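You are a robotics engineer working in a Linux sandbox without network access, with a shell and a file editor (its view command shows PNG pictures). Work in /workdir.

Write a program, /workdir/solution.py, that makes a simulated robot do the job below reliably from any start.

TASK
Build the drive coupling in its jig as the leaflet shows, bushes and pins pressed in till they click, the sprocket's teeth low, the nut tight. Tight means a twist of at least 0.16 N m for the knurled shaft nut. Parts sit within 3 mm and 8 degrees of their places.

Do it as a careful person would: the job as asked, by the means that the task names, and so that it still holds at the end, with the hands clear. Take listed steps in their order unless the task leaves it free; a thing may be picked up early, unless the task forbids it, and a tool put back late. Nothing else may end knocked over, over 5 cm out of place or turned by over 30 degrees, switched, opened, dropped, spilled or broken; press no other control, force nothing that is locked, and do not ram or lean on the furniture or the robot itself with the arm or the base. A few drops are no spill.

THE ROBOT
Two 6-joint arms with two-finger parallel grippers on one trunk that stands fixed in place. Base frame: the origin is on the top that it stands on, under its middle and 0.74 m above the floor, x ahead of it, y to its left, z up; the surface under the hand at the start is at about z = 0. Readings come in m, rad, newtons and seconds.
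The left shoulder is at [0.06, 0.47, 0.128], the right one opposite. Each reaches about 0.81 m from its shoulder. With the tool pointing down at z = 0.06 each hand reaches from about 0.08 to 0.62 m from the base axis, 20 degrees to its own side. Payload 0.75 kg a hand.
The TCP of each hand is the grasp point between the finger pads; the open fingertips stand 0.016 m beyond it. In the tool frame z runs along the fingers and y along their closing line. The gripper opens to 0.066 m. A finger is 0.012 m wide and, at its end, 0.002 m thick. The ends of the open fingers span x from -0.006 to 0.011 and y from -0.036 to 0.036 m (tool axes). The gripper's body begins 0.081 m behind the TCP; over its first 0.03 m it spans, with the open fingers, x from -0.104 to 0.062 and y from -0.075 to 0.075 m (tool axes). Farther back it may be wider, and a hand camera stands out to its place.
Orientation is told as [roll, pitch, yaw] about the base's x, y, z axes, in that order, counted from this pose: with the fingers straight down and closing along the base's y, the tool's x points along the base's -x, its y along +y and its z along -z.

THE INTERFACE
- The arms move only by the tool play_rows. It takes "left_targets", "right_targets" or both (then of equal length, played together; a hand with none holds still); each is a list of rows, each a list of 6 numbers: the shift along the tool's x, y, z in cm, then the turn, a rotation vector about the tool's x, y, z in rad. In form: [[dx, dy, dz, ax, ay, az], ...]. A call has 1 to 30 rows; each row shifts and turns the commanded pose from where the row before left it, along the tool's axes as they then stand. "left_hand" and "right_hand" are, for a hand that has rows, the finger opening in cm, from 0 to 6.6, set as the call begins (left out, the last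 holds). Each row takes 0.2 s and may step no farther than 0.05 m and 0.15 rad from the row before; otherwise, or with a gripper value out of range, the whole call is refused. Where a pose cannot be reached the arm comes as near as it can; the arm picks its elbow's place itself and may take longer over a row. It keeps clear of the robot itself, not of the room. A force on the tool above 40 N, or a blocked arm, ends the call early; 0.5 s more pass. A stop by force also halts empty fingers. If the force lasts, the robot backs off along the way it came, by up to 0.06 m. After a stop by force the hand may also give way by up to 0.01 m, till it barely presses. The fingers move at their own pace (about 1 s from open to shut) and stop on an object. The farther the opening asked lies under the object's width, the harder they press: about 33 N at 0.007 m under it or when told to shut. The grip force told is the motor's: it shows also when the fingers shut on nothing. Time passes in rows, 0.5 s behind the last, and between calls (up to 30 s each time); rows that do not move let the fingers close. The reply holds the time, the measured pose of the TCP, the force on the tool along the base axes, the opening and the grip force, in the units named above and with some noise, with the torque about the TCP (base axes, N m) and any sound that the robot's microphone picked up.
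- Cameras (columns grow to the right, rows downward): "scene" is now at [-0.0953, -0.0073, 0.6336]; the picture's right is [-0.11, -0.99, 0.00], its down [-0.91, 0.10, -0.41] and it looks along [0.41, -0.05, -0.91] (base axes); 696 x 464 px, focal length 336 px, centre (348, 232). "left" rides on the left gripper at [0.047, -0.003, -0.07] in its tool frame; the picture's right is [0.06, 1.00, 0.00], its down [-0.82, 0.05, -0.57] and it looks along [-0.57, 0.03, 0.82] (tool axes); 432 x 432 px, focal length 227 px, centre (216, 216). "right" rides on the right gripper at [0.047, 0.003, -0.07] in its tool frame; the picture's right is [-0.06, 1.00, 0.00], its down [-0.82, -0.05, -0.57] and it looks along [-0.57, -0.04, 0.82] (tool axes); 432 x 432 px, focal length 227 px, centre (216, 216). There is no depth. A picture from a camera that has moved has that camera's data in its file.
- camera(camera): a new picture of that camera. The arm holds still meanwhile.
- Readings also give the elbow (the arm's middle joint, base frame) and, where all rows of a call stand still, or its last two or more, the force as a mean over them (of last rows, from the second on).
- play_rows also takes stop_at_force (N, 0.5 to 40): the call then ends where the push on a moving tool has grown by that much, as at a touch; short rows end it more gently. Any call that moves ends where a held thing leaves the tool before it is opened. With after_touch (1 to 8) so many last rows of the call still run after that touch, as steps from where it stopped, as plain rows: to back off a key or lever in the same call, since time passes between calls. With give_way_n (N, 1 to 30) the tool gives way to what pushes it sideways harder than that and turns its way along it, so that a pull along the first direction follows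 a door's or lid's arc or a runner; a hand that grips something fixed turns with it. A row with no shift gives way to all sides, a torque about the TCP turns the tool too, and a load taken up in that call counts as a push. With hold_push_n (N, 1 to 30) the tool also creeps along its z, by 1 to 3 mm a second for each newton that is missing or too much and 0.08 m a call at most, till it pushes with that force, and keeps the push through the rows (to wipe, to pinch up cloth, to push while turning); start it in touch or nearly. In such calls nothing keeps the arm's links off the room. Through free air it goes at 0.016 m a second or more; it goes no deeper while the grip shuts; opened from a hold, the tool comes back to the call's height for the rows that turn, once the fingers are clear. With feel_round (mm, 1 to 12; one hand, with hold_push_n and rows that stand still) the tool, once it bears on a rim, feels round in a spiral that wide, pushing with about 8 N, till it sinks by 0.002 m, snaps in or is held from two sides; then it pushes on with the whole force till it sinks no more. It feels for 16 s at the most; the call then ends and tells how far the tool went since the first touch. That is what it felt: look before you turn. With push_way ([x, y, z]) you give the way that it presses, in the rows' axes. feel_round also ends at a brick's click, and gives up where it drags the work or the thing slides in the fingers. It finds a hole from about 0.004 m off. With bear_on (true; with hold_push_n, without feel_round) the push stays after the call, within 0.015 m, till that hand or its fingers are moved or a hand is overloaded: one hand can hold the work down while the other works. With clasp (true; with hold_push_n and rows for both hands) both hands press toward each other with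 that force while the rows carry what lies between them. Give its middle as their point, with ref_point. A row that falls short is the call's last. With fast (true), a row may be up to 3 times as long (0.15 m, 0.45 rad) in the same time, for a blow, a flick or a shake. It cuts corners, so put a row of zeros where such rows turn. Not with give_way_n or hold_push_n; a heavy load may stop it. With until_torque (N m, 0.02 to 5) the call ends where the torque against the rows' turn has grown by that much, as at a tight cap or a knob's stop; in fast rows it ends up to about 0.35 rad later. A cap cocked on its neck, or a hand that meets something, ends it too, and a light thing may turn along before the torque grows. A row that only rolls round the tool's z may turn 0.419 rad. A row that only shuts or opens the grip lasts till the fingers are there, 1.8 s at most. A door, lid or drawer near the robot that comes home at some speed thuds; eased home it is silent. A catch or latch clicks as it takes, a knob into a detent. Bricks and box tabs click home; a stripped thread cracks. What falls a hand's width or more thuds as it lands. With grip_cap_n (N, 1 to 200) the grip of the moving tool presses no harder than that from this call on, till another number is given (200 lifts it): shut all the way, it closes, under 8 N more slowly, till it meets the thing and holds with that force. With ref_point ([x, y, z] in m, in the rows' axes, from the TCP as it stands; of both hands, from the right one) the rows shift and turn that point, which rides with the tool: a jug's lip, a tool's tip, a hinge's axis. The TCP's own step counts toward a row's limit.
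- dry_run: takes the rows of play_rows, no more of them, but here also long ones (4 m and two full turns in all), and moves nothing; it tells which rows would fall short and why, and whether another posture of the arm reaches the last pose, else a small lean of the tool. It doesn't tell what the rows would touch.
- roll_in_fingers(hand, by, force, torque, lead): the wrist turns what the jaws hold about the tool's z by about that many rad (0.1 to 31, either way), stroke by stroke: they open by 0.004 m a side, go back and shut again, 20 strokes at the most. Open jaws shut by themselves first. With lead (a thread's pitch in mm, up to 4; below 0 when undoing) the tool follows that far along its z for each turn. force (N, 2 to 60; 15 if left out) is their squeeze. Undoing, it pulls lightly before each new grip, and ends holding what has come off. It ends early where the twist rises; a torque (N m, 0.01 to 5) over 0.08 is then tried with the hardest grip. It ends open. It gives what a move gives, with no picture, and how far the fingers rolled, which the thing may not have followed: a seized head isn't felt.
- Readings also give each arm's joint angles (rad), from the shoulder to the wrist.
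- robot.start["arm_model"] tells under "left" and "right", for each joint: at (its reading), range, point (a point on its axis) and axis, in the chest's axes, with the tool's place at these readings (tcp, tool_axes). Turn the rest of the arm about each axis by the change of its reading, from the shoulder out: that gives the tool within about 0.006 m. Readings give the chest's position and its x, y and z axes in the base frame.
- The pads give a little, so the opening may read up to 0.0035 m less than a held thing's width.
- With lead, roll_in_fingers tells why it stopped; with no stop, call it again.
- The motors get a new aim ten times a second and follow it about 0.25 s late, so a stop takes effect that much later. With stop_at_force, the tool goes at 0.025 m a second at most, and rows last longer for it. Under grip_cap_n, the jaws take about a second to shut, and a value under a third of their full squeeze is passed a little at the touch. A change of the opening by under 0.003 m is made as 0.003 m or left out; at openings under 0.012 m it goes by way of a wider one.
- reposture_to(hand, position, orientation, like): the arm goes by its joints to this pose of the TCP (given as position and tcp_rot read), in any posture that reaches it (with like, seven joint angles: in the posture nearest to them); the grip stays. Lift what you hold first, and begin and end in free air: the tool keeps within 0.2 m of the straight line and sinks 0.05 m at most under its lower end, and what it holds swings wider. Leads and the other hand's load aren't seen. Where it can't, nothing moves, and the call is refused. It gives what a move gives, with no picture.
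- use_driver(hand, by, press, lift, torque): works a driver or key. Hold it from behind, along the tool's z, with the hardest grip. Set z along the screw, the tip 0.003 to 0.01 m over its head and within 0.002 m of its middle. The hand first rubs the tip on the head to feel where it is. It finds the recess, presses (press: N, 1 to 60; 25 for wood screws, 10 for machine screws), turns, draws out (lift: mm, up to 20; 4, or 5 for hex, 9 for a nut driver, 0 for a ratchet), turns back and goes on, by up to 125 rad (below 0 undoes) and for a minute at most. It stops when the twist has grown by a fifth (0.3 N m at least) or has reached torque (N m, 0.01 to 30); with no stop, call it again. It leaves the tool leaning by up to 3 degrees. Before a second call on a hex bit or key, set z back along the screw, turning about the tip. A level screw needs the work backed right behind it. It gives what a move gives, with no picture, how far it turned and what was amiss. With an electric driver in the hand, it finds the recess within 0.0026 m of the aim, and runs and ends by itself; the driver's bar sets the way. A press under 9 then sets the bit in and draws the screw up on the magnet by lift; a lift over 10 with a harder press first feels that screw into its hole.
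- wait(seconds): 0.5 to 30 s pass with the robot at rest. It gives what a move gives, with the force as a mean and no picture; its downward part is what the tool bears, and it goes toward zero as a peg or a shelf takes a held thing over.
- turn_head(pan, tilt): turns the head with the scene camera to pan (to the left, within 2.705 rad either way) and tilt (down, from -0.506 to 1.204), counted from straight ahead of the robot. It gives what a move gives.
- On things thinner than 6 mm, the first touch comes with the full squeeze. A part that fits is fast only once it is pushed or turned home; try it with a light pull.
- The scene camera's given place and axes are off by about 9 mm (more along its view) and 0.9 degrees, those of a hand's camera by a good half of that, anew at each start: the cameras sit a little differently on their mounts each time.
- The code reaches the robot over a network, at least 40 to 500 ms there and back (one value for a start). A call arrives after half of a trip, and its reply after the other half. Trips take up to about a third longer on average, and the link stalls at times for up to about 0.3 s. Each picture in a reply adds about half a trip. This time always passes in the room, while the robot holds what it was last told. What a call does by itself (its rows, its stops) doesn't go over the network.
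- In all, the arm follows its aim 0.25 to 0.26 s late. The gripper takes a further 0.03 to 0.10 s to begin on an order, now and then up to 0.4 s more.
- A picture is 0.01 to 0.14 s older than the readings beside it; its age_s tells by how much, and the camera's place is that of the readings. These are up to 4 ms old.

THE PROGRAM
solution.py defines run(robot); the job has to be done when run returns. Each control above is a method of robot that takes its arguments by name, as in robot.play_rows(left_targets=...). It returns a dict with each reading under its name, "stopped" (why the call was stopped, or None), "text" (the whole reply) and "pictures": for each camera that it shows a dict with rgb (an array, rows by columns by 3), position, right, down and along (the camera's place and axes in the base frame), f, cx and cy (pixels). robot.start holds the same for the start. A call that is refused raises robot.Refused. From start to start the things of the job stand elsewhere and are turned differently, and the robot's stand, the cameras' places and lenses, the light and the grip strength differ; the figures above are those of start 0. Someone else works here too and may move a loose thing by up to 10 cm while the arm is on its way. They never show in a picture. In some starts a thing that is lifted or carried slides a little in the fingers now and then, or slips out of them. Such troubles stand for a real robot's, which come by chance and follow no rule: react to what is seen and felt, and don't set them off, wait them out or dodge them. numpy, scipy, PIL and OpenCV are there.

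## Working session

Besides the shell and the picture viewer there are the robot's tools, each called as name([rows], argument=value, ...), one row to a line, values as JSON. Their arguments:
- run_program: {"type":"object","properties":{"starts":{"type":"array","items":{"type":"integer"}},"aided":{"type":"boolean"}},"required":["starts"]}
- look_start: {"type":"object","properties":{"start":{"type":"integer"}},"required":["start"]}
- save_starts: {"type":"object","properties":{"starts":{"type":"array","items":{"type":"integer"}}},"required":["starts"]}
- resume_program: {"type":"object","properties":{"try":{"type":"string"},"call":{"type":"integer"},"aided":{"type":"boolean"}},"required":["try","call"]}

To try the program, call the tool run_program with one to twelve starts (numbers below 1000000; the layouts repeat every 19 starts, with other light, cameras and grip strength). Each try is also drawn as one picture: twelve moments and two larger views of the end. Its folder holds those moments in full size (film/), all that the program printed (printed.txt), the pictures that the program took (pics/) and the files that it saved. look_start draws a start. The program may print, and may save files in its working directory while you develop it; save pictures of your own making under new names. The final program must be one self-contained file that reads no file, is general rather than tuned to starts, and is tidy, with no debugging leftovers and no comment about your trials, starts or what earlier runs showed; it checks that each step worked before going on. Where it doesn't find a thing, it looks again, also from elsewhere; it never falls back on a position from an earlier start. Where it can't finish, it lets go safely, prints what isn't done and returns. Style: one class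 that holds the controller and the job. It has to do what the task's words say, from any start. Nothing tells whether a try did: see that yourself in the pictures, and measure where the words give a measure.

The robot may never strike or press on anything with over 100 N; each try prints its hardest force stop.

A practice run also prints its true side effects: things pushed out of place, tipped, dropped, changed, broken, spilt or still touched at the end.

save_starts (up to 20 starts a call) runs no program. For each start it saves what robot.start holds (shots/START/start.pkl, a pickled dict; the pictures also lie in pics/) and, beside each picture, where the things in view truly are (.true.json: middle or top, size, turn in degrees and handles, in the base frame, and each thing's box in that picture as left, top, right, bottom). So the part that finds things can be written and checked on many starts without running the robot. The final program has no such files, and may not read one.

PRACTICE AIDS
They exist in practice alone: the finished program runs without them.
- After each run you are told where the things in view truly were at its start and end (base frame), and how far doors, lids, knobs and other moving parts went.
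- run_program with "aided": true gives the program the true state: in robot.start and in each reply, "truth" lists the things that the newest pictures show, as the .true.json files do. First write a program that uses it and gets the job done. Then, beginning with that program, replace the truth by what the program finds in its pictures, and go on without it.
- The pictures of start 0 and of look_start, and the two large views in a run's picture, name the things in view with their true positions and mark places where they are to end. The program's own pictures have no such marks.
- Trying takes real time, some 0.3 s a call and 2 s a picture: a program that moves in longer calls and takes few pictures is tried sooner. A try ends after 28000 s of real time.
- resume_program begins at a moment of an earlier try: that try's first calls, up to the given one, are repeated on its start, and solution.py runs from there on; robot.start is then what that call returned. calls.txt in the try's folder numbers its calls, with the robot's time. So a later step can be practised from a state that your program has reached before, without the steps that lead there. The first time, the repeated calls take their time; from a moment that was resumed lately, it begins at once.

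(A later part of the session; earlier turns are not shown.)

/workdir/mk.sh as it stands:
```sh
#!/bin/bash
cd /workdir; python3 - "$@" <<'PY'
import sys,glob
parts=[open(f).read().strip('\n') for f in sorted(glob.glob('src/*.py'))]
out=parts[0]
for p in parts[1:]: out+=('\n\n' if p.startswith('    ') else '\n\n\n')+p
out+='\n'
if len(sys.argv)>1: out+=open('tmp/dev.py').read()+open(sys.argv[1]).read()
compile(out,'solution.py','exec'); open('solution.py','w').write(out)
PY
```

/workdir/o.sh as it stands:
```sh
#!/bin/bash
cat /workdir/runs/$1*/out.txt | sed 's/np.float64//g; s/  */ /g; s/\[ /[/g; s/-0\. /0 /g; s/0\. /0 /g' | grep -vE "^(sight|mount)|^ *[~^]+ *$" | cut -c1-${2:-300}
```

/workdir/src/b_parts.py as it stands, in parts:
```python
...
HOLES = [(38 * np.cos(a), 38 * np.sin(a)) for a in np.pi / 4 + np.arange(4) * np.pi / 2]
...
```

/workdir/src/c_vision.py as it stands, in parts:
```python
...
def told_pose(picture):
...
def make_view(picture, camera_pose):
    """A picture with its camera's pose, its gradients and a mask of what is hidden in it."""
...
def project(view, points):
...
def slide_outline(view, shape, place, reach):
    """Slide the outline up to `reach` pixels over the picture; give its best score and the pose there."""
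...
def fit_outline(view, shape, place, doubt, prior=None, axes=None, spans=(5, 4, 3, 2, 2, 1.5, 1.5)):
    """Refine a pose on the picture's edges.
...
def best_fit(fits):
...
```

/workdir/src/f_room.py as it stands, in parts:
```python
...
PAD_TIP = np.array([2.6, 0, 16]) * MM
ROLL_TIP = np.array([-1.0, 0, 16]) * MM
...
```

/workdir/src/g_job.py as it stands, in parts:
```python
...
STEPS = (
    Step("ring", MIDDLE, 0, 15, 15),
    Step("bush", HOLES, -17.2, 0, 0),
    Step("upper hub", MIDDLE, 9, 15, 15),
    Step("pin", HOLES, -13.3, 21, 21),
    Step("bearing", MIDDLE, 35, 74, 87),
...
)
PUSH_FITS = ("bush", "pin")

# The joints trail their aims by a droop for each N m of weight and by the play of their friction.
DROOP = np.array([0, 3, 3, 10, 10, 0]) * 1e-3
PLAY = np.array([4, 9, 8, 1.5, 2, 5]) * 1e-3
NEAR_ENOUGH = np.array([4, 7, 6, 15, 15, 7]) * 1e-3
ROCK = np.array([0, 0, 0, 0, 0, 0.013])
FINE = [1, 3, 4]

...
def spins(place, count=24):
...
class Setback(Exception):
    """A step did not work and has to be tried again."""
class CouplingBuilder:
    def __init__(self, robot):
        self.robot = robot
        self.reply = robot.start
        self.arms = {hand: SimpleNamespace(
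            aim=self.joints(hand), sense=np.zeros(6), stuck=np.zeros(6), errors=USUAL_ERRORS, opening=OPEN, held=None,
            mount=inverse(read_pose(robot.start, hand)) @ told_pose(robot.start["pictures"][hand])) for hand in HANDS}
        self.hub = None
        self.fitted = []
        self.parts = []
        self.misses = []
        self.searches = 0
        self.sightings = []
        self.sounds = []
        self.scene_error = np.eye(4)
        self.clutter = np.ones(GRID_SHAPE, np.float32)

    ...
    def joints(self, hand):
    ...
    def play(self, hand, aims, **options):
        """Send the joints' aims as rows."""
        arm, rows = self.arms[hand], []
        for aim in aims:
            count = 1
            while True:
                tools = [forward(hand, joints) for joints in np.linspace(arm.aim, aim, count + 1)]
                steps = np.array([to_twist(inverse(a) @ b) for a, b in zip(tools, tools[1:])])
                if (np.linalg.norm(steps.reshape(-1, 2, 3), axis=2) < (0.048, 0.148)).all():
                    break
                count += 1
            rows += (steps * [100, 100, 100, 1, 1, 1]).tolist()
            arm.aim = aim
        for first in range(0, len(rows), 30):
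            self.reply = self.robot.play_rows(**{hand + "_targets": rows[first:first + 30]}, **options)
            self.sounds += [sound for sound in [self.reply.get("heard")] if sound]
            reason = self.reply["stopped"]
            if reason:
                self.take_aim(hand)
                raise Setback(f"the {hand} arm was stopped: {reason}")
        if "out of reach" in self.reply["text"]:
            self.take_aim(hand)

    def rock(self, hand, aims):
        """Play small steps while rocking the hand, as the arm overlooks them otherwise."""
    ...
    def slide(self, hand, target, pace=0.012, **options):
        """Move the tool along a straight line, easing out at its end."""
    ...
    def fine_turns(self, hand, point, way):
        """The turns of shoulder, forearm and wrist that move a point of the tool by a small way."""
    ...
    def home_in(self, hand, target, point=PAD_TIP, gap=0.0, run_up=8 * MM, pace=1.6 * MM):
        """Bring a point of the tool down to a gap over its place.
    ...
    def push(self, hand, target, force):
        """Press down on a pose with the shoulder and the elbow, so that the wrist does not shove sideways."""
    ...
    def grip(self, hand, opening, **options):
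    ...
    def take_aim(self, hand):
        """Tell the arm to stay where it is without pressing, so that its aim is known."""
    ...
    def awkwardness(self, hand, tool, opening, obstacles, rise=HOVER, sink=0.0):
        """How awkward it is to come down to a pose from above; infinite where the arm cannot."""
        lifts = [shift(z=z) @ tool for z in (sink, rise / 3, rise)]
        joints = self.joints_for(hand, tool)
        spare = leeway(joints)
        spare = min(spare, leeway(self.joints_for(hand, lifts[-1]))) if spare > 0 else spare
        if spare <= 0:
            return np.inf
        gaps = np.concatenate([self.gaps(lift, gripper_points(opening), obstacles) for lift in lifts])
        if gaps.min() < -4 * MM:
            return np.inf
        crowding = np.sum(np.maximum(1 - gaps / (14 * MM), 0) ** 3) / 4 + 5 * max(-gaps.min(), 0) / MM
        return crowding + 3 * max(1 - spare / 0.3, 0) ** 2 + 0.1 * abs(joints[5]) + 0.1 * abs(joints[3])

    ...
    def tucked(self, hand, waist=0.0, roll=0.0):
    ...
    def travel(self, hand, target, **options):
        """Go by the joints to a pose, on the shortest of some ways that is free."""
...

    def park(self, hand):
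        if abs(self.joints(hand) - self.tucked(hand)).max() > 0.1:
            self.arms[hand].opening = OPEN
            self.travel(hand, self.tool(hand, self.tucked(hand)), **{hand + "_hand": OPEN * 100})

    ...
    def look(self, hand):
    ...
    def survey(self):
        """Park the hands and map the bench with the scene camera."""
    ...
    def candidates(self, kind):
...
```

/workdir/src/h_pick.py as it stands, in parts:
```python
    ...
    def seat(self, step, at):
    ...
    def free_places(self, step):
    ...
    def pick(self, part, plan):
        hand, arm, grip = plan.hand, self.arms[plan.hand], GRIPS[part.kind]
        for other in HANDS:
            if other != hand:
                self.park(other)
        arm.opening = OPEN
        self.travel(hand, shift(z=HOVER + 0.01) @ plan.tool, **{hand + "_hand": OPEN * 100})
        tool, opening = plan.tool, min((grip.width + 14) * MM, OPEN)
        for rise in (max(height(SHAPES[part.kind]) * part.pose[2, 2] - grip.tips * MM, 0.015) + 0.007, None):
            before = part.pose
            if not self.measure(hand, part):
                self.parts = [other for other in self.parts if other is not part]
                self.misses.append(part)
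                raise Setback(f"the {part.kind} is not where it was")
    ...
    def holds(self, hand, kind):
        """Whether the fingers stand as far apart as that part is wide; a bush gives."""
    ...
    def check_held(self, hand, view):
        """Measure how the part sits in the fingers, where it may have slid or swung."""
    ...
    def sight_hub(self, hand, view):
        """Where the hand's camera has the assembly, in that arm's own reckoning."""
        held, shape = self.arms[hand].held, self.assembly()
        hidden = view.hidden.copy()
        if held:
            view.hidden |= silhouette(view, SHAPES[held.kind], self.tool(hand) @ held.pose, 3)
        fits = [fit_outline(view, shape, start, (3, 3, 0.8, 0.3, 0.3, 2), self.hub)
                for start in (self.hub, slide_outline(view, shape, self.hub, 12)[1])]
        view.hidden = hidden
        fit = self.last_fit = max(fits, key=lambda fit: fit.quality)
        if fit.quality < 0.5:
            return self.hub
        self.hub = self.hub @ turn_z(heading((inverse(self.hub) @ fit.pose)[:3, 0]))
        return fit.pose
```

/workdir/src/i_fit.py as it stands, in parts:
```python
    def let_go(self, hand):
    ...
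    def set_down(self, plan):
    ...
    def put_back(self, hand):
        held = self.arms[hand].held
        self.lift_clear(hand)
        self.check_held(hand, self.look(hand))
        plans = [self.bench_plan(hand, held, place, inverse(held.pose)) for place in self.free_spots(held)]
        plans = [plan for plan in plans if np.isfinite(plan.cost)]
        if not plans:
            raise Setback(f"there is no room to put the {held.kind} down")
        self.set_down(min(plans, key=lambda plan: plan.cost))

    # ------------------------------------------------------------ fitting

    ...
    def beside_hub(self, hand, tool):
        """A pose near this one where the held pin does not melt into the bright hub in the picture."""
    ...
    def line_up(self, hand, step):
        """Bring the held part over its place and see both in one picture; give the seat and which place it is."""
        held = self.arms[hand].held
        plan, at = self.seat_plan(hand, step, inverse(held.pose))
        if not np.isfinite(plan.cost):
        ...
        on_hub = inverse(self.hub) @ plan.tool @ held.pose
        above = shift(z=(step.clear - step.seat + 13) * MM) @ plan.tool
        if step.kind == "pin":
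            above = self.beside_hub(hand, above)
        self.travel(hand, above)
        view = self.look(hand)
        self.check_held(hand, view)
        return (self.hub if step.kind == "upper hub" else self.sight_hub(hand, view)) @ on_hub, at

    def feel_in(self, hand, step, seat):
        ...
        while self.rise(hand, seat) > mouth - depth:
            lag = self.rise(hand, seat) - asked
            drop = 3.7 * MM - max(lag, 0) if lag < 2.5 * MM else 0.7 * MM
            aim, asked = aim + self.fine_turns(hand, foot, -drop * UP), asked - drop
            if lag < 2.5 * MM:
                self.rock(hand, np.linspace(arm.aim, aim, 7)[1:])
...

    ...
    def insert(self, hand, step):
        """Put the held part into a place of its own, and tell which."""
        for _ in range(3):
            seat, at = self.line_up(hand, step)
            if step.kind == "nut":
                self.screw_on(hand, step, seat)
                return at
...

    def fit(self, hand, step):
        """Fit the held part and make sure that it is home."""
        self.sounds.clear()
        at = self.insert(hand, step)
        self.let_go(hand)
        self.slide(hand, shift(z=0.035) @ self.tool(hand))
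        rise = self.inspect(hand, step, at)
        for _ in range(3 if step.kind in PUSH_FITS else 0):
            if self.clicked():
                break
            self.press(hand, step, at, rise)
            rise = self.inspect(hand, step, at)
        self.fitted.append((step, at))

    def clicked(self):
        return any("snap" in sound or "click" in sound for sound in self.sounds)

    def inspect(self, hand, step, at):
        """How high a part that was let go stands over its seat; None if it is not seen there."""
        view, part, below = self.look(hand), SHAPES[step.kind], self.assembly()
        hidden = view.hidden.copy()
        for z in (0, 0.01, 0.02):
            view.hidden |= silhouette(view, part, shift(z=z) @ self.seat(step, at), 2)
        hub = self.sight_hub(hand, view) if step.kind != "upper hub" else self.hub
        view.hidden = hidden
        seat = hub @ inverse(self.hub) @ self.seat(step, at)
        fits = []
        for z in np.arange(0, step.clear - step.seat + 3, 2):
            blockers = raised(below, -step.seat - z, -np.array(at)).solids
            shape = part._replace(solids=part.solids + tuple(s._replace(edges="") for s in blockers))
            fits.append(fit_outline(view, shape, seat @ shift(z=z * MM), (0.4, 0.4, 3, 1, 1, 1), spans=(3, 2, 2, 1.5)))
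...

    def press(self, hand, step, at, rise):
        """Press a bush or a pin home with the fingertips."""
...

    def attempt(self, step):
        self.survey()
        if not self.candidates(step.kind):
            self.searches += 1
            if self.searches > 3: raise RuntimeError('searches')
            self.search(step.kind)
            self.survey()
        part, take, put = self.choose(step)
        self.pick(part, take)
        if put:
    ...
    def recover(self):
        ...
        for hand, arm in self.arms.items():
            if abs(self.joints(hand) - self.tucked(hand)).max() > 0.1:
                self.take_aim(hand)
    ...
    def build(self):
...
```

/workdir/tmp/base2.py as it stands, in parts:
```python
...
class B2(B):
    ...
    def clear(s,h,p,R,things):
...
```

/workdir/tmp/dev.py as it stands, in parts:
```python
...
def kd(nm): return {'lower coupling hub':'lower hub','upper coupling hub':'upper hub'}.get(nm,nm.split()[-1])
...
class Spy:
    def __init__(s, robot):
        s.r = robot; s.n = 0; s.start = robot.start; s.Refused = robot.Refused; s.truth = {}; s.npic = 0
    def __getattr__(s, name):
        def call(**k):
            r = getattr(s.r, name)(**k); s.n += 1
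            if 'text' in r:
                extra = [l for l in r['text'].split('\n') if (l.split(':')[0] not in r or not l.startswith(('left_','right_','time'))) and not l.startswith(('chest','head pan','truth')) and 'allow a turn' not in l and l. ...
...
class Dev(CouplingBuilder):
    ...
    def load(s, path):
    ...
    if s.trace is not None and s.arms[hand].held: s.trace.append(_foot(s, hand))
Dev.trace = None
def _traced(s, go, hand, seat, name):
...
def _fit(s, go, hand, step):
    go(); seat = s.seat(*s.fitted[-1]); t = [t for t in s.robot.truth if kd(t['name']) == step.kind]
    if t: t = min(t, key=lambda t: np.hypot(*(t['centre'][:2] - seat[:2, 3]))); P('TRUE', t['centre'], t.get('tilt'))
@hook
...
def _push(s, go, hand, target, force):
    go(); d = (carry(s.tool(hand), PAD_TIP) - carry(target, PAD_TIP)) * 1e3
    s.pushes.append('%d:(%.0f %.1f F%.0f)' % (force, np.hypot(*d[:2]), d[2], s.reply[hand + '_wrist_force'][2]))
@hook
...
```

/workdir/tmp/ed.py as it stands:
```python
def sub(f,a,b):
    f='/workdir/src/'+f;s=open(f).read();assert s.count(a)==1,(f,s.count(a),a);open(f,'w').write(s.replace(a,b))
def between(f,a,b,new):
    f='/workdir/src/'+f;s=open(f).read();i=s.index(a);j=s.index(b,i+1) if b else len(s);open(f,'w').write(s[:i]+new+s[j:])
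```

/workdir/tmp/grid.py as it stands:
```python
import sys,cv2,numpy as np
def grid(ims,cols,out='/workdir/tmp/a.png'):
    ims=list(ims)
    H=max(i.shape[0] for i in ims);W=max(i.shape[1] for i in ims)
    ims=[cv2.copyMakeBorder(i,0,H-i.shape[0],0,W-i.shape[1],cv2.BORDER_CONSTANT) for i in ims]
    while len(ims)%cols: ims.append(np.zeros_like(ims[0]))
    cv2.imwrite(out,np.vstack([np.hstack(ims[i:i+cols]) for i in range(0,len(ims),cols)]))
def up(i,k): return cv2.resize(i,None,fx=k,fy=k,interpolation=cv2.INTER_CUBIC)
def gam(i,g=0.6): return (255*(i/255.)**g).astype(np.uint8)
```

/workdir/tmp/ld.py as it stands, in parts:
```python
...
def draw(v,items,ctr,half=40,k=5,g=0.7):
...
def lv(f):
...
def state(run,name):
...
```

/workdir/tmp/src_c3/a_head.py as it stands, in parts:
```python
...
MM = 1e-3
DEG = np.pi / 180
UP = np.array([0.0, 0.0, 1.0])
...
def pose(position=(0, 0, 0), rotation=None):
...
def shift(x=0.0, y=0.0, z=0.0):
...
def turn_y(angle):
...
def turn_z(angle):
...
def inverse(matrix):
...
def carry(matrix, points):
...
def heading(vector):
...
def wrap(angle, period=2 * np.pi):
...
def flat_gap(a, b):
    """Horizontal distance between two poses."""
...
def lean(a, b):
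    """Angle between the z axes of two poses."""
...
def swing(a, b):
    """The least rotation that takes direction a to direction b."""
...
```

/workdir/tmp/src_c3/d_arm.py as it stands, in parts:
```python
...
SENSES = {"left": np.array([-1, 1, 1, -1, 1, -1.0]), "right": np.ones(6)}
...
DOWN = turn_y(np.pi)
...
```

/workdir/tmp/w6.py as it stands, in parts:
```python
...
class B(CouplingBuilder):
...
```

```bash
cd /workdir && for r in runs/025_*; do echo $r $(ls $r/pics/*.png | wc -l); for f in $(ls $r/v | awk 'NR%14==1'); do echo -n "${f%.pkl}@$(stat -c %y $r/v/$f | cut -c12-16) "; done; echo; done; ./o.sh 025_start5 200 | sed -n '/fwd 891/,/fwd 932/p'; ./o.sh 025_start3 240 | sed -n '/measure 55/,/inspect 601/p' | tail -14; sed -n '910,937p' runs/025_start5/calls.txt | tr '\n' ';' | sed 's/play_rows/p/g'
```

```text
runs/025_start3 202
0010@20:02 0058@20:05 0204@20:11 0325@20:15 0449@20:18 0558@20:21 0626@20:24 0721@20:29 0870@20:40 1022@20:51 1171@21:02 1305@21:11 1459@21:22 
runs/025_start5 142
0010@20:02 0058@20:05 0195@20:10 0310@20:14 0434@20:18 0586@20:23 0648@20:25 0721@20:27 0854@20:34 
 fwd 891 roll -2.790 lag 0.010 tip [0.28 -0.69 4.02] F [2.6, -4.8, 3.0] T 0.15 w 0.0281 9.8
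 grip 908 0.0284 9.7 tip z 141.2
 grip 908 roll 2.801 lag -0.003 tip [-0.02 -0.49 6.5 ] F [1.9, -3.4, 6.2] T -0.03 w 0.0284 9.7
 true [([0.31, 0.0, 0.144], -29.0, 0)]
 fwd 911 roll -2.789 lag 0.011 tip [-0.38 0.06 4.77] F [4.5, -8.1, 6.5] T 0.17 w 0.0284 9.2
 grip 928 0.0287 9.5 tip z 140.4
 grip 928 roll 2.785 lag -0.002 tip [0.13 -0.12 5.79] F [-6.8, 12.0, -0.5] T 0.02 w 0.0287 9.5
 true [([0.31, 0.0, 0.143], 15.0, 0)]
 [931 play_rows] stopped in row 3 (left hand): the held thing left the tool; the commanded pose is now the measured one
 the left arm was stopped: stopped in row 3 (left hand): the held thing left the tool; the commanded pose is now the measured one
 fwd 932 roll -1.987 lag -0.000 tip [17.85 4.19 4.25] F [1.2, -1.5, -1.6] T -0.03 w 0.0 10.3
910 1877.7 s p;911 1880.3 s p;912 1881.5 s reposture_to;913 1882.9 s p;914 1890.0 s p;915 1892.6 s p;916 1894.0 s p;917 1895.8 s p;918 1897.5 s p;919 1899.3 s p;920 1900.8 s p;921 1902.6 s p;922 1904.2 s p;923 1905.8 s p;924 1907.4 s p;925 1908.9 s p;926 1910.5 s p;927 1912.1 s p;928 1914.1 s p;929 1914.6 s camera;930 1927.1 s p;931 1929.2 s p;932 1930.4 s reposture_to;933 1930.8 s camera;934 1932.2 s reposture_to;935 1934.0 s p;936 1939.3 s p;937 1942.4 s p;
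```

```bash
cd /workdir && ls runs/025_start5/v | tail -12 | tr '\n' ' '; ls runs/025_start3/v | awk '$1>"0540" && $1<"0680"' | tr '\n' ' '; python3 - <<'E'
exec(open('/workdir/tmp/ld.py').read())
last=None
for r in ('025_start3','025_start5'):
  for f in sorted(glob.glob(f'runs/{r}/v/*')):
    d=pickle.load(open(f,'rb'));t=[(t['name'][:5],t['centre'][:2],t['yaw']) for t in d['truth'] if 'coupling hub' in t['name'] and (t['centre'][2]>.1 or 'lower' in t['name'])]
    for a in t:
        if last is None: last={}
        if last.get(a[0])!=a: print(r,f[-8:-4],d['tag'],a);last[a[0]]=a
E
```

```text
0821.pkl 0837.pkl 0854.pkl 0874.pkl 0889.pkl 0909.pkl 0929.pkl 0933.pkl 0942.pkl 0948.pkl 0962.pkl 0966.pkl 0547.pkl 0549.pkl 0558.pkl 0560.pkl 0583.pkl 0601.pkl 0605.pkl 0607.pkl 0609.pkl 0611.pkl 0613.pkl 0615.pkl 0617.pkl 0619.pkl 0621.pkl 0623.pkl 0626.pkl 0630.pkl 0632.pkl 0634.pkl 0636.pkl 0638.pkl 0640.pkl 0644.pkl 0646.pkl 0657.pkl 0660.pkl 0676.pkl 025_start3 0012  ('lower', [0.36, -0.05], -90.0)
025_start3 0266 bush ('lower', [0.36, -0.05], -89.0)
025_start3 0325 bush ('lower', [0.36, -0.05], -90.0)
025_start3 0360 upper hub ('upper', [0.36, -0.05], -90.0)
025_start3 0438 pin ('upper', [0.36, -0.05], -89.0)
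025_start3 0510 pin ('upper', [0.361, -0.05], -89.0)
025_start3 0510 pin ('lower', [0.361, -0.05], -90.0)
025_start3 0583 pin ('upper', [0.361, -0.05], -90.0)
025_start3 0601 pin ('upper', [0.36, -0.05], -102.0)
025_start3 0601 pin ('lower', [0.36, -0.05], -102.0)
025_start3 0676 pin ('upper', [0.361, -0.051], -102.0)
025_start3 0711 pin ('upper', [0.361, -0.051], -101.0)
025_start3 0753 pin ('upper', [0.361, -0.051], -103.0)
025_start3 0769 pin ('upper', [0.361, -0.051], -102.0)
025_start3 0843 pin ('upper', [0.361, -0.051], -101.0)
025_start3 0860 pin ('upper', [0.361, -0.05], -103.0)
025_start3 0901 pin ('upper', [0.361, -0.051], -102.0)
025_start3 0932 pin ('upper', [0.361, -0.051], -103.0)
025_start3 0977 pin ('upper', [0.36, -0.051], -103.0)
025_start3 1142 pin ('upper', [0.361, -0.051], -102.0)
025_start3 1201 pin ('upper', [0.36, -0.051], -103.0)
025_start3 1220 pin ('upper', [0.361, -0.051], -103.0)
025_start3 1236 pin ('upper', [0.36, -0.051], -103.0)
025_start3 1341 pin ('upper', [0.36, -0.051], -102.0)
025_start3 1359 pin ('upper', [0.361, -0.051], -103.0)
025_start3 1399 pin ('upper', [0.361, -0.05], -103.0)
025_start3 1417 pin ('upper', [0.361, -0.051], -102.0)
025_start3 1433 pin ('upper', [0.36, -0.051], -103.0)
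025_start5 0012  ('lower', [0.31, 0.0], -90.0)
025_start5 0321 upper hub ('upper', [0.309, -0.003], -90.0)
025_start5 0334 upper hub ('upper', [0.31, 0.0], -90.0)
025_start5 0375 pin ('upper', [0.311, 0.0], -91.0)
025_start5 0434 pin ('upper', [0.31, 0.0], -91.0)
025_start5 0501 pin ('upper', [0.31, 0.001], -91.0)
025_start5 0501 pin ('lower', [0.31, 0.0], -91.0)
025_start5 0519 pin ('upper', [0.31, 0.001], -92.0)
025_start5 0564 pin ('upper', [0.31, 0.001], -91.0)
025_start5 0706 collar ('upper', [0.31, 0.0], -91.0)
025_start5 0803 nut ('upper', [0.311, 0.0], -91.0)
025_start5 0821 nut ('upper', [0.31, 0.0], -91.0)
025_start5 0837 nut ('upper', [0.31, 0.0], -92.0)
025_start5 0933 nut ('upper', [0.309, 0.0], -111.0)
025_start5 0933 nut ('lower', [0.309, 0.0], -111.0)
025_start5 0942 nut ('upper', [0.317, -0.008], -114.0)
025_start5 0942 nut ('lower', [0.31, 0.0], -113.0)
025_start5 0948 nut ('upper', [0.317, -0.007], -114.0)
025_start5 0948 nut ('lower', [0.31, 0.0], -114.0)
025_start5 0962 nut ('upper', [0.31, -0.004], -113.0)
025_start5 0966 nut ('upper', [0.308, -0.003], -113.0)
```

```bash
cd /workdir && ./o.sh 025_start3 260 | grep -B9 -A3 "inspect 601"; python3 - <<'E'
exec(open('/workdir/tmp/ld.py').read())
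ims=[]
for r,n in (('025_start3',583),('025_start3',601),('025_start5',929),('025_start5',933)):
    v=lv(f'runs/{r}/v/%04d.pkl'%n);ims.append(draw(v,[],(216,200),160,1))
for r in ('025_start3','025_start5'):
  fs=sorted(glob.glob(f'runs/{r}/pics/*scene.png'))
  for f in (fs[2],fs[-1]):
    j=json.load(open(f[:-3]+'json'));j=j.get('camera',j);p=dict(j,rgb=cv2.imread(f)[...,::-1]);v=make_view(p,told_pose(p));ims.append(draw(v,[],project(v,(.34,-.03,.04)),64,2.5,.55))
grid(ims,4)
E
ls runs/025_start5/film; cat runs/025_start5/printed.txt | tail -3
```

```text
 held 560 q 0.62 [1.1 -1. -0.5 0.1 1. 1.4]
 hub 560 q 0.80 [0.7 0.1 -0.6 -0.3 0.2 0.8]
 feel 571 11 (-0.3 0.2 1.6 F-1) (-0.2 0.2 -1.9 F-1) (0.2 -0.2 -4.0 F0) (-0.3 0.1 -7.0 F0) w 0.0156 lean 0.4
 sink 579 8 (0.2 -0.7 6.3 F3) (-0.1 -0.7 5.9 F6) (0.1 -0.9 5.7 F10) (0.7 -1.4 5.7 F6) w 0.0156 lean 0.6
 hub 583 q 0.78 [1. 0 -0.7 -0.3 0.2 -0.7]
 inspect 583 q 0.97 rise 2.8 [1. -0.1 1.8 -0.4 0.5 0 ]
 [597 play_rows] heard: snap
 press 600 7:(31 -15.6 F12) 0:(15 -18.8 F-2) ['snap']
 hub 601 q 0.53 [-2.7 3.2 -2.5 -0.1 0.1 -0.5]
 inspect 601 q 0.35 rise None [-2.7 2.9 9.4 1.1 -0.2 0 ]
 TRUE [0.392, -0.03, 0.069] 0
== 09 call 601
 SEARCH pin 603 640 [array([0.51, -0.29])]
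00_0s.png
01_86s.png
02_146s.png
03_277s.png
04_480s.png
05_687s.png
06_839s.png
07_1107s.png
08_1336s.png
09_1563s.png
10_1734s.png
11_1991s.png
```

View /workdir/tmp/a.png

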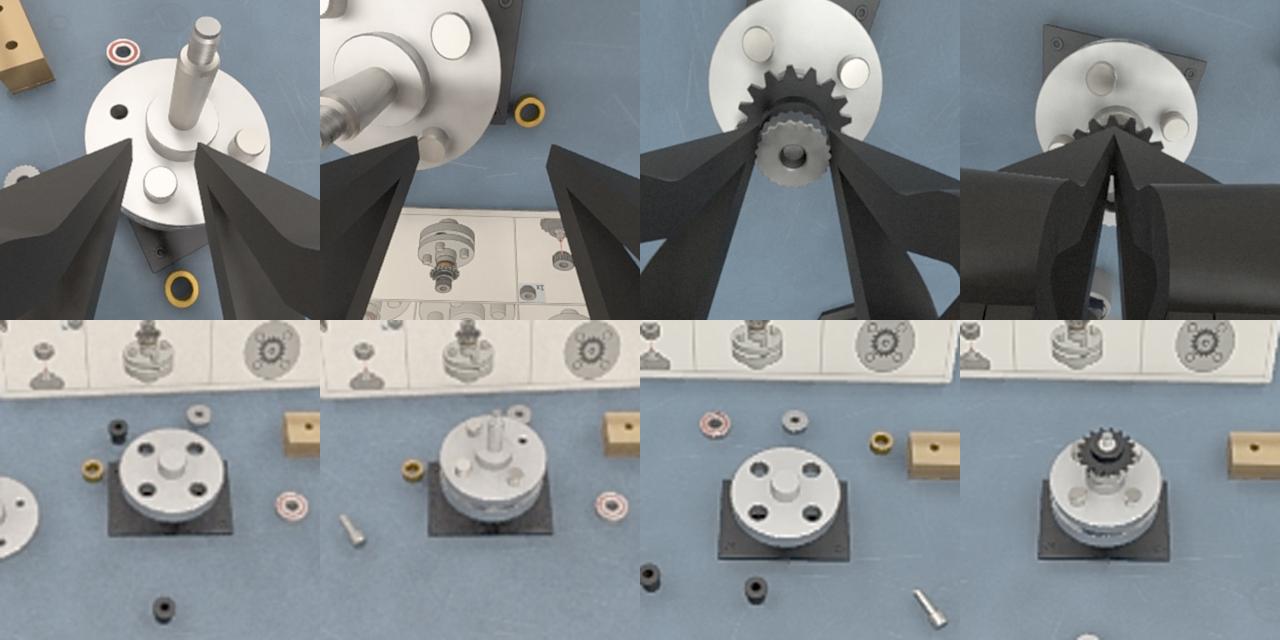

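```bash
cd /workdir && python3 tmp/sv.py 216 025.3:442 560 025.5:539 797 2>&1 | tail -1; ./o.sh 025_start5 200 | grep -E "^ (hub|held)" | sed -n '20,60p' | cut -c1-60 | paste - - | head -24
```

```text
FileNotFoundError: [Errno 2] No such file or directory: '/workdir/runs/025_start5/v/0797.pkl'
 held 265 q 0.60 [-1.2 0.3 -0.5 -0.7 -1.8 1.9]	 held 267 q 0.52 [0.5 0.2 -0.7 -0.7 0.5 0 ]
 hub 267 q 0.80 [0.1 -0.1 0.1 0 -0.1 0.2]	 hub 285 q 0.77 [0.5 -0.1 -0.4 0 0.1 -0.5]
 hub 304 q 0.80 [0.6 0 -0.2 0 0 0.3]	 held 319 q 0.79 [-0.1 0.3 0.1 -0.2 -0.5 0 ]
 held 321 q 0.78 [0.1 0 0 0.1 0 0 ]	 held 349 q 0.72 [0.4 -1. -1.1 0.1 -0.1 1.8]
 held 351 q 0.75 [0.9 0.4 -1. 0 0.4 -0.5]	 hub 351 q 0.84 [0.3 0.2 -0.3 -0.2 -0.2 -0.8]
 hub 375 q 0.84 [0.8 -0.2 -0.5 -0.3 -0.2 -1.2]	 hub 389 q 0.82 [0.5 1. -0.1 -0.2 -0.1 0.1]
 held 407 q 0.69 [-0.2 0.2 -0.9 -0.1 0.1 -1. ]	 held 409 q 0.73 [-0.4 -0.7 -0.4 0 -0.4 0.7]
 hub 409 q 0.81 [0.1 0.4 0.1 0.3 0 0 ]	 hub 434 q 0.84 [0.5 0.5 -0.7 0.4 -0.1 -0.1]
 hub 451 q 0.80 [-0.1 0.2 -0.6 -0.1 -0.3 0.3]	 held 469 q 0.65 [0.2 0.9 -1.1 -0.1 0.1 -1.3]
 held 472 q 0.82 [0.6 -1.2 -1. 0.1 0.1 1.6]	 hub 472 q 0.79 [0.5 1.4 0.1 -0.5 0.2 0.9]
 hub 501 q 0.82 [0.3 0.5 -0.3 -0.5 0.1 -1. ]	 hub 519 q 0.93 [1. 1.1 0.3 0 -0.1 -0.2]
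 held 536 q 0.73 [-0.1 0.7 -0.9 0 0.2 -1.5]	 held 539 q 0.88 [0.4 -0.4 -0.5 0 0.2 0.5]
 hub 539 q 1.00 [2.7 0.9 0 0 0 0.4]	 hub 564 q 0.78 [1.9 0.1 -0.7 0.2 0.2 0.2]
 hub 582 q 0.87 [1.4 0 1.6 -0.4 0.1 0.4]	 held 599 q 0.71 [0.3 -0.1 -0.2 -0.2 -0.8 0.1]
 held 601 q 0.70 [0 0.2 0 -0.4 1.4 -0.1]	 hub 601 q 0.87 [0.5 0.9 -0.4 0 -0.1 -0.1]
 hub 626 q 0.82 [0.4 0.4 -0.6 0 -0.2 0.1]	 held 678 q 0.84 [0.1 -0.1 0.1 -0.2 -1.2 0 ]
 held 680 q 0.87 [0.1 0.1 0.1 0.1 0.5 0.1]	 hub 680 q 0.81 [0.5 0.2 -0.1 -0.2 0.3 -0.4]
 hub 706 q 0.82 [0.5 0 -0.1 -0.2 0.4 -0.1]	 held 721 q 0.71 [0.5 0 -1.6 0.1 -1.6 0 ]
 held 723 q 0.67 [-0.3 -0.2 0.8 0 0.1 -0.1]	 hub 723 q 0.77 [0.2 -0.2 -0.3 -0.2 0.1 0.1]
 hub 748 q 0.90 [0.2 -0.3 -0.5 -0.1 0.1 -0.2]	 held 766 q 0.54 [0.6 -0.1 -0.4 0 -0.8 0.1]
 held 789 q 0.66 [0 -0.2 0 0 -0.5 0.3]	
```

```bash
cd /workdir && python3 tmp/sv.py 200 025.3:442 560 025.5:539 789; ./o.sh 025_start5 200 | grep -A3 -B2 "held 789"; python3 - <<'E'
exec(open('/workdir/tmp/ld.py').read())
v=lv('runs/025_start3/v/0442.pkl');print([t for t in v.d.truth if 'drive pin' in t['name']],carry(v.d.tool,PAD_TIP))
E
```

```text
 measure 778 q 0.72 [0.2 -0.2 0.4 0 ]
 grip 787 0.0281 32.8 tip z 0.9
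 held 789 q 0.66 [0 -0.2 0 0 -0.5 0.3]
 held 791 q 0.69 [0.5 0.2 -0.5 0 0.5 -0.3]
 hub 791 q 0.78 [0.5 0 -0.3 -0.1 -0.2 0.4]
 set 800 roll -0.018 lag -0.000 tip [0.39 -1. 10.36] F [-4.8, 11.1, -1.2] T -0.04 w 0.0281 32.3
[{'name': 'drive pin', 'centre': [0.335, -0.333, 0.007], 'size': [0.017, 0.017, 0.047], 'yaw': -86.0, 'tilt': 84, 'foot_top_z': [-0.005, 0.02]}, {'name': 'drive pin', 'centre': [0.509, -0.305, 0.007], 'size': [0.017, 0.017, 0.047], 'yaw': 38.0, 'tilt': 84, 'foot_top_z': [-0.005, 0.02]}, {'name': 'drive pin', 'centre': [0.333, -0.024, 0.069], 'size': [0.017, 0.017, 0.047], 'yaw': 139.0, 'tilt': 0, 'foot_top_z': [0.045, 0.092]}, {'name': 'drive pin', 'centre': [0.556, -0.381, 0.007], 'size': [0.017, 0.017, 0.047], 'yaw': -5.0, 'tilt': 84, 'foot_top_z': [-0.005, 0.02]}] [ 0.25 -0.31  0.06]
```

View /workdir/tmp/a.png

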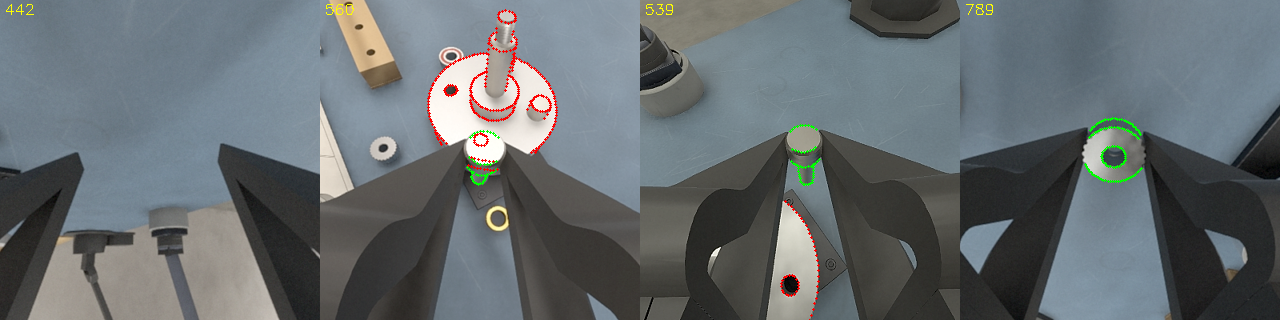

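```bash
cd /workdir && cat > tmp/e1.py <<'E'
exec(open('/workdir/tmp/ed.py').read())
sub('h_pick.py','''        fits = [fit_outline(view, shape, start, (3, 3, 0.8, 0.3, 0.3, 2), self.hub)
                for start in (self.hub, slide_outline(view, shape, self.hub, 12)[1])]
        view.hidden = hidden
        fit = self.last_fit = max(fits, key=lambda fit: fit.quality)
''','''        slid, fits = slide_outline(view, shape, self.hub, 12)[1], []
        for yaw in range(-36, 37, 4):
            turn = turn_z(yaw * DEG)
            for start in (slid,) if yaw else (slid, self.hub):
                fit = fit_outline(view, shape, start @ turn, (3, 3, 0.8, 0.3, 0.3, 2), self.hub @ turn)
                fits.append(fit._replace(evidence=fit.evidence - (6 + 0.2 * abs(yaw) if yaw else 0)))
        view.hidden = hidden
        fit = self.last_fit = best_fit(fits)
''')
sub('h_pick.py','''in that arm's own reckoning."""''','''in that arm's own reckoning; it can turn in the jig."""''')
sub('g_job.py','''        return crowding + 3 * max(1 - spare / 0.3, 0) ** 2 + 0.1''','''        stretch = 3 * max(1 - spare / 0.3, 0) ** 2 + 1.5 * max(1.1 - joints[2], 0)
        return crowding + stretch + 0.1''')
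sub('i_fit.py','''        if step.kind == "pin":
            above = self.beside_hub(hand, above)
        self.travel(hand, above)
        view = self.look(hand)
        self.check_held(hand, view)
''','''        self.travel(hand, self.beside_hub(hand, above) if step.kind == "pin" else above)
        view = self.look(hand)
        self.check_held(hand, view)
        if step.kind == "pin":
            self.slide(hand, above)
            view = self.look(hand)
''')
sub('i_fit.py','''            lag = self.rise(hand, seat) - asked
            drop = 3.7 * MM - max(lag, 0) if lag < 2.5 * MM else 0.7 * MM
            aim, asked = aim + self.fine_turns(hand, foot, -drop * UP), asked - drop
''','''            miss, lag = (seat - self.tool(hand) @ arm.held.pose)[:2, 3], self.rise(hand, seat) - asked
            drop = 3.7 * MM - max(lag, 0) if lag < 2.5 * MM else 0.7 * MM
            aim, asked = aim + self.fine_turns(hand, foot, np.r_[0.5 * miss, -drop]), asked - drop
''')
between('i_fit.py','    def fit(self','    def clicked','''    def fit(self, hand, step):
        self.sounds.clear()
        at = self.insert(hand, step)
        self.let_go(hand)
        self.slide(hand, shift(z=0.035) @ self.tool(hand))
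        rise = self.inspect(hand, step, at)
        if not self.settle(step, at, rise):
            raise Setback(f"the {step.kind} is not in its place")

    def settle(self, step, at, rise=None):
        """Make sure that a part is in its place, and press it home if it is not yet."""
        for _ in range(4):
            home = self.clicked() if step.kind in PUSH_FITS else rise is not None and rise < 2.5 * MM
            if home:
                break
            hand, tool = self.pressing_pose(step, at)
            if rise is None:
                self.travel(hand, shift(z=0.04) @ tool, **{hand + "_hand": 5})
                rise = self.inspect(hand, step, at)
                if rise is None:
                    return False
            elif step.kind != "nut":
                self.press(hand, step, tool, rise)
                rise = None if self.clicked() else self.inspect(hand, step, at)
        if rise is not None and rise > 2.5 * MM and not self.clicked():
            return False
        self.fitted.append((step, at))
        return True

''')
between('i_fit.py','    def press(','    def attempt','''    def pressing_pose(self, step, at):
        """The hand, with the other one parked, and the tool's pose to press on a part in its place."""
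        opening, top = PRESSES[step.kind]
        tools = [spun @ turn_y(tilt * DEG) @ DOWN @ pose(-PAD_TIP) for tilt in (0, 12, -12)
                 for spun in spins(self.seat(step, at) @ shift(z=top * MM))]
        obstacles = self.obstacles()
        _, hand, tool = min(((self.awkwardness(hand, tool, opening * MM, obstacles, 0.04, 3 * MM)
                              + 8 * lean(tool, DOWN) + 0.7 * self.parked(hand), hand, tool)
                             for hand in HANDS for tool in tools), key=lambda option: option[0])
        self.make_room(hand)
        return hand, tool

    def press(self, hand, step, tool, rise):
        """Press a part home with the fingertips, harder and harder till it clicks."""
        self.travel(hand, shift(z=max(rise, 0) + 0.02) @ tool)
        self.grip(hand, PRESSES[step.kind][0] * MM)
        self.home_in(hand, shift(z=max(rise, 0)) @ tool, gap=3.5 * MM, run_up=5 * MM, pace=2.5 * MM)
        for force in (7, 14, 20, 25, 29, 33, 37) if step.kind in PUSH_FITS else (6, 12):
            self.push(hand, tool, force)
            if self.clicked() or self.reply[hand + "_wrist_force"][2] > 32 or flat_gap(self.tool(hand), tool) > 8 * MM:
                break
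        self.push(hand, tool, 0)
        self.slide(hand, shift(z=0.035) @ tool)
        self.grip(hand, 0.05)

    # ------------------------------------------------------------ the nut

    def roll(self, hand, angle, **options):
        """Roll the hand, the way that runs a nut down, and give the torque that it then reads."""
        aim = self.arms[hand].aim + ROLL * SENSES[hand] * angle
        self.play(hand, [aim, aim, aim], **options)
        return self.reply[hand + "_wrist_torque"][2]

    def roll_left(self, hand):
        return STROKE / 2 - (self.arms[hand].aim * SENSES[hand])[5]

    def new_grip(self, hand, seat):
        """Open, roll back, take the nut again, and bear down so that the hub does not turn in the jig."""
        self.take_aim(hand)
        self.grip(hand, 0.04)
        self.roll(hand, self.roll_left(hand) - STROKE)
        now = self.tool(hand)
        tool = pose(seat[:3, 3] + 7.5 * MM * UP, (swing(now[:3, 2], -UP) @ now)[:3, :3]) @ pose(-ROLL_TIP)
        self.slide(hand, shift(z=7 * MM) @ tool)
        self.home_in(hand, tool, ROLL_TIP, run_up=5 * MM, pace=2.5 * MM)
        self.grip(hand, 0.0)
        if not self.holds(hand, "nut"):
            raise Setback("the fingers missed the nut")
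        return self.tool(hand)

    def screw_on(self, hand, step, seat):
        arm, mouth = self.arms[hand], (step.mouth - step.seat) * MM
        foot = arm.held.pose[:3, 3]
        self.home_in(hand, shift(z=mouth) @ seat @ inverse(arm.held.pose), foot, gap=1.5 * MM)
        aim = arm.aim + self.fine_turns(hand, foot, (mouth - self.rise(hand, seat) - 4 * MM) * UP)
        self.rock(hand, np.linspace(arm.aim, aim, 9)[1:])
        turned = self.roll_left(hand)
        running = [self.roll(hand, turned)]
        while turned < 60:
            if self.roll_left(hand) < 0.05:
                tool = self.new_grip(hand, seat)
                if turned > 25:
                    self.push(hand, tool, 16)
            angle = min(self.roll_left(hand), max(31 - turned, 0.12), STROKE / 3)
            torque = self.roll(hand, angle)
            turned += angle
            running.append(torque)
            if len(running) > 10 and (torque > np.median(running) + 0.25 or min(running[-4:]) > np.median(running) + 0.07):
                break
        self.nut_log = turned, running

''')
sub('g_job.py','''PUSH_FITS = ("bush", "pin")
''','''PUSH_FITS = ("bush", "pin")

# How far apart the fingertips stand to press on a part, and how high over its foot (in mm).
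PRESSES = {"ring": (35, 9), "bush": (14, 24.5), "upper hub": (24, 26), "pin": (4, 47), "bearing": (24, 11),
           "collar": (20, 14), "sprocket": (22, 16), "nut": (18, 16)}
''')
sub('g_job.py','''ROCK = np.array([0, 0, 0, 0, 0, 0.013])
''','''ROLL = np.array([0, 0, 0, 0, 0, 1.0])
ROCK = 0.013 * ROLL
STROKE = 5.6
''')
sub('g_job.py','''    def park(self, hand):
        if abs(self.joints(hand) - self.tucked(hand)).max() > 0.1:
''','''    def parked(self, hand):
        return abs(self.joints(hand) - self.tucked(hand)).max() < 0.1

    def make_room(self, hand):
        self.park(HANDS[1 - HANDS.index(hand)])

    def park(self, hand):
        if not self.parked(hand):
''')
sub('h_pick.py','''        for other in HANDS:
            if other != hand:
                self.park(other)
''','''        self.make_room(hand)
''')
sub('i_fit.py','if abs(self.joints(hand) - self.tucked(hand)).max() > 0.1:','if not self.parked(hand):')
sub('i_fit.py','''        self.survey()
        if not self.candidates(step.kind):
''','''        self.survey()
        if self.unaccounted and len(self.candidates(step.kind)) < len(self.free_places(step)):
            self.unaccounted = False
            if any(self.settle(step, at) for at in self.free_places(step)):
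                return
            self.survey()
        if not self.candidates(step.kind):
''')
sub('i_fit.py','''        self.sounds.clear()
        at = self.insert''','''        self.unaccounted = True
        at = self.insert''')
sub('i_fit.py','''        self.fitted.append((step, at))
''','''        self.fitted.append((step, at))
        self.sounds.clear()
        self.unaccounted = False
''')
sub('i_fit.py','''        self.set_down(min(plans, key=lambda plan: plan.cost))
''','''        self.set_down(min(plans, key=lambda plan: plan.cost))
        self.unaccounted = False
''')
sub('g_job.py','''        self.searches = 0
''','''        self.searches = 0
        self.unaccounted = False
''')
E
python3 tmp/e1.py; python3 - <<'E'
s=open('/workdir/tmp/dev.py').read()
s=s.replace("            r = getattr(s.r, name)(**k); s.n += 1\n","            if s.n > 1150 or time.time() - s.t0 > 3000: raise RuntimeError('too long')\n            r = getattr(s.r, name)(**k); s.n += 1\n").replace("s.npic = 0","s.t0 = time.time() + 1e9")
s=s.replace("""    s.pushes.append('%d""","""    s.pushes.append('%d""").replace("Dev.trace = None","Dev.trace = None; Dev.pushes = []")
s=s.replace("""    go(); seat = s.seat(*s.fitted[-1]); t = [t for t in s.robot.truth if kd(t['name']) == step.kind]
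    if t: t = min(t, key=lambda t: np.hypot(*(t['centre'][:2] - seat[:2, 3]))); P('TRUE', t['centre'], t.get('tilt'))""","""    go()""")
open('/workdir/tmp/dev.py','w').write(s)
E
cat > tmp/x6.py <<'E'

@hook
def _screw_on(s, go, hand, step, seat):
    def truth():
        s.look(hand); P('NUT true', [(t['centre'][2], t['yaw']) for t in s.robot.truth if kd(t['name']) in ('nut', 'upper hub')], 'tip', (carry(s.tool(hand), ROLL_TIP) - seat[:3, 3]) * 1e3, 'Fz', s.reply[hand + '_wrist_force'][2])
    go(); t, r = s.nut_log; P('NUT turned %.1f' % t, 'n', len(r), 'median %.2f sd %.3f' % (np.median(r), np.std(r[:-5])), r[-9:]); truth()
    tool = s.tool(hand)
    if s.roll_left(hand) < 0.7: tool = s.new_grip(hand, seat)
    s.push(hand, tool, 26)
    P('NUT more', [s.roll(hand, 0.05) for i in range(6)]); truth()
    P('NUT more', [s.roll(hand, 0.05) for i in range(6)]); truth()
def run(robot):
    s = Dev(robot)
    try: s.build()
    except Exception: print(traceback.format_exc()[-450:])
E
./mk.sh tmp/x6.py; cat > tmp/w7.py <<'E'
exec(open('/workdir/tmp/w6.py').read().split('rng=')[0])
import time
for run in sorted(glob.glob('runs/025_*')):
    out=[];t=time.time()
    for m,nm,k,P in pickle.load(open(run+'/fits.pkl','rb')):
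        if nm!='hub' or m>800: continue
        v=lv(run+'/v/%04d.pkl'%m)
        if not v.d.held and m!=601: continue
        b=B(v);h=b.sight_hub(v.d.hand,v);ty=[t['yaw'] for t in v.d.truth if 'coupling hub' in t['name'] and abs(t['centre'][1]-h[1,3])<.01]
        out.append('%d:%.1f/%s'%(m,heading(h[:3,0])/DEG,ty and wrap(ty[0],90)))
    print(out,(time.time()-t)/len(out))
    s=state(run[5:],'09');s.reply=None;s.parked=lambda h:0;s.make_room=lambda h:0
    t=time.time();print([(h,round(lean(T,DOWN)/DEG)) for h,T in [s.pressing_pose(STEPS[3],at) for at in HOLES]],time.time()-t)
E
python3 tmp/w7.py
```

```text
['60:-0.6/0.0', '99:-0.7/0.0', '164:-0.6/0.0', '245:-0.9/0.0', '302:-0.4/1.0', '397:-0.2/0.0', '488:-1.1/1.0', '560:0.2/1.0', '601:-12.2/-12.0', '660:-12.4/-12.0', '676:-13.3/-12.0', '692:-12.9/-12.0', '736:-12.4/-11.0', '753:-12.0/-13.0', '769:-13.6/-12.0'] 0.6460890769958496
[('right', 0), ('right', 0), ('right', 0), ('right', 0)] 0.3788588047027588
['60:0.4/0.0', '95:0.4/0.0', '150:-0.1/0.0', '216:0.8/0.0', '267:0.7/0.0', '351:-0.2/0.0', '409:-1.2/-1.0', '472:-0.1/-1.0', '539:-0.9/-2.0', '601:-0.4/-1.0', '680:-0.6/-1.0', '723:-0.6/-1.0', '791:-0.4/-1.0'] 0.6521896398984469
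[('left', 0), ('left', 0), ('right', 0), ('right', 0)] 0.5647156238555908
```

```bash
cd /workdir && cat > tmp/e1.py <<'E'
exec(open('/workdir/tmp/ed.py').read())
sub('i_fit.py','''            seat, at = self.line_up(hand, step)
''','''            seat, at = self.line_up(hand, step)
            self.sounds.clear()
''')
E
python3 tmp/e1.py; ./mk.sh tmp/x6.py; python3 -m pyflakes solution.py 2>/dev/null | head
```

```text
(no output)
```

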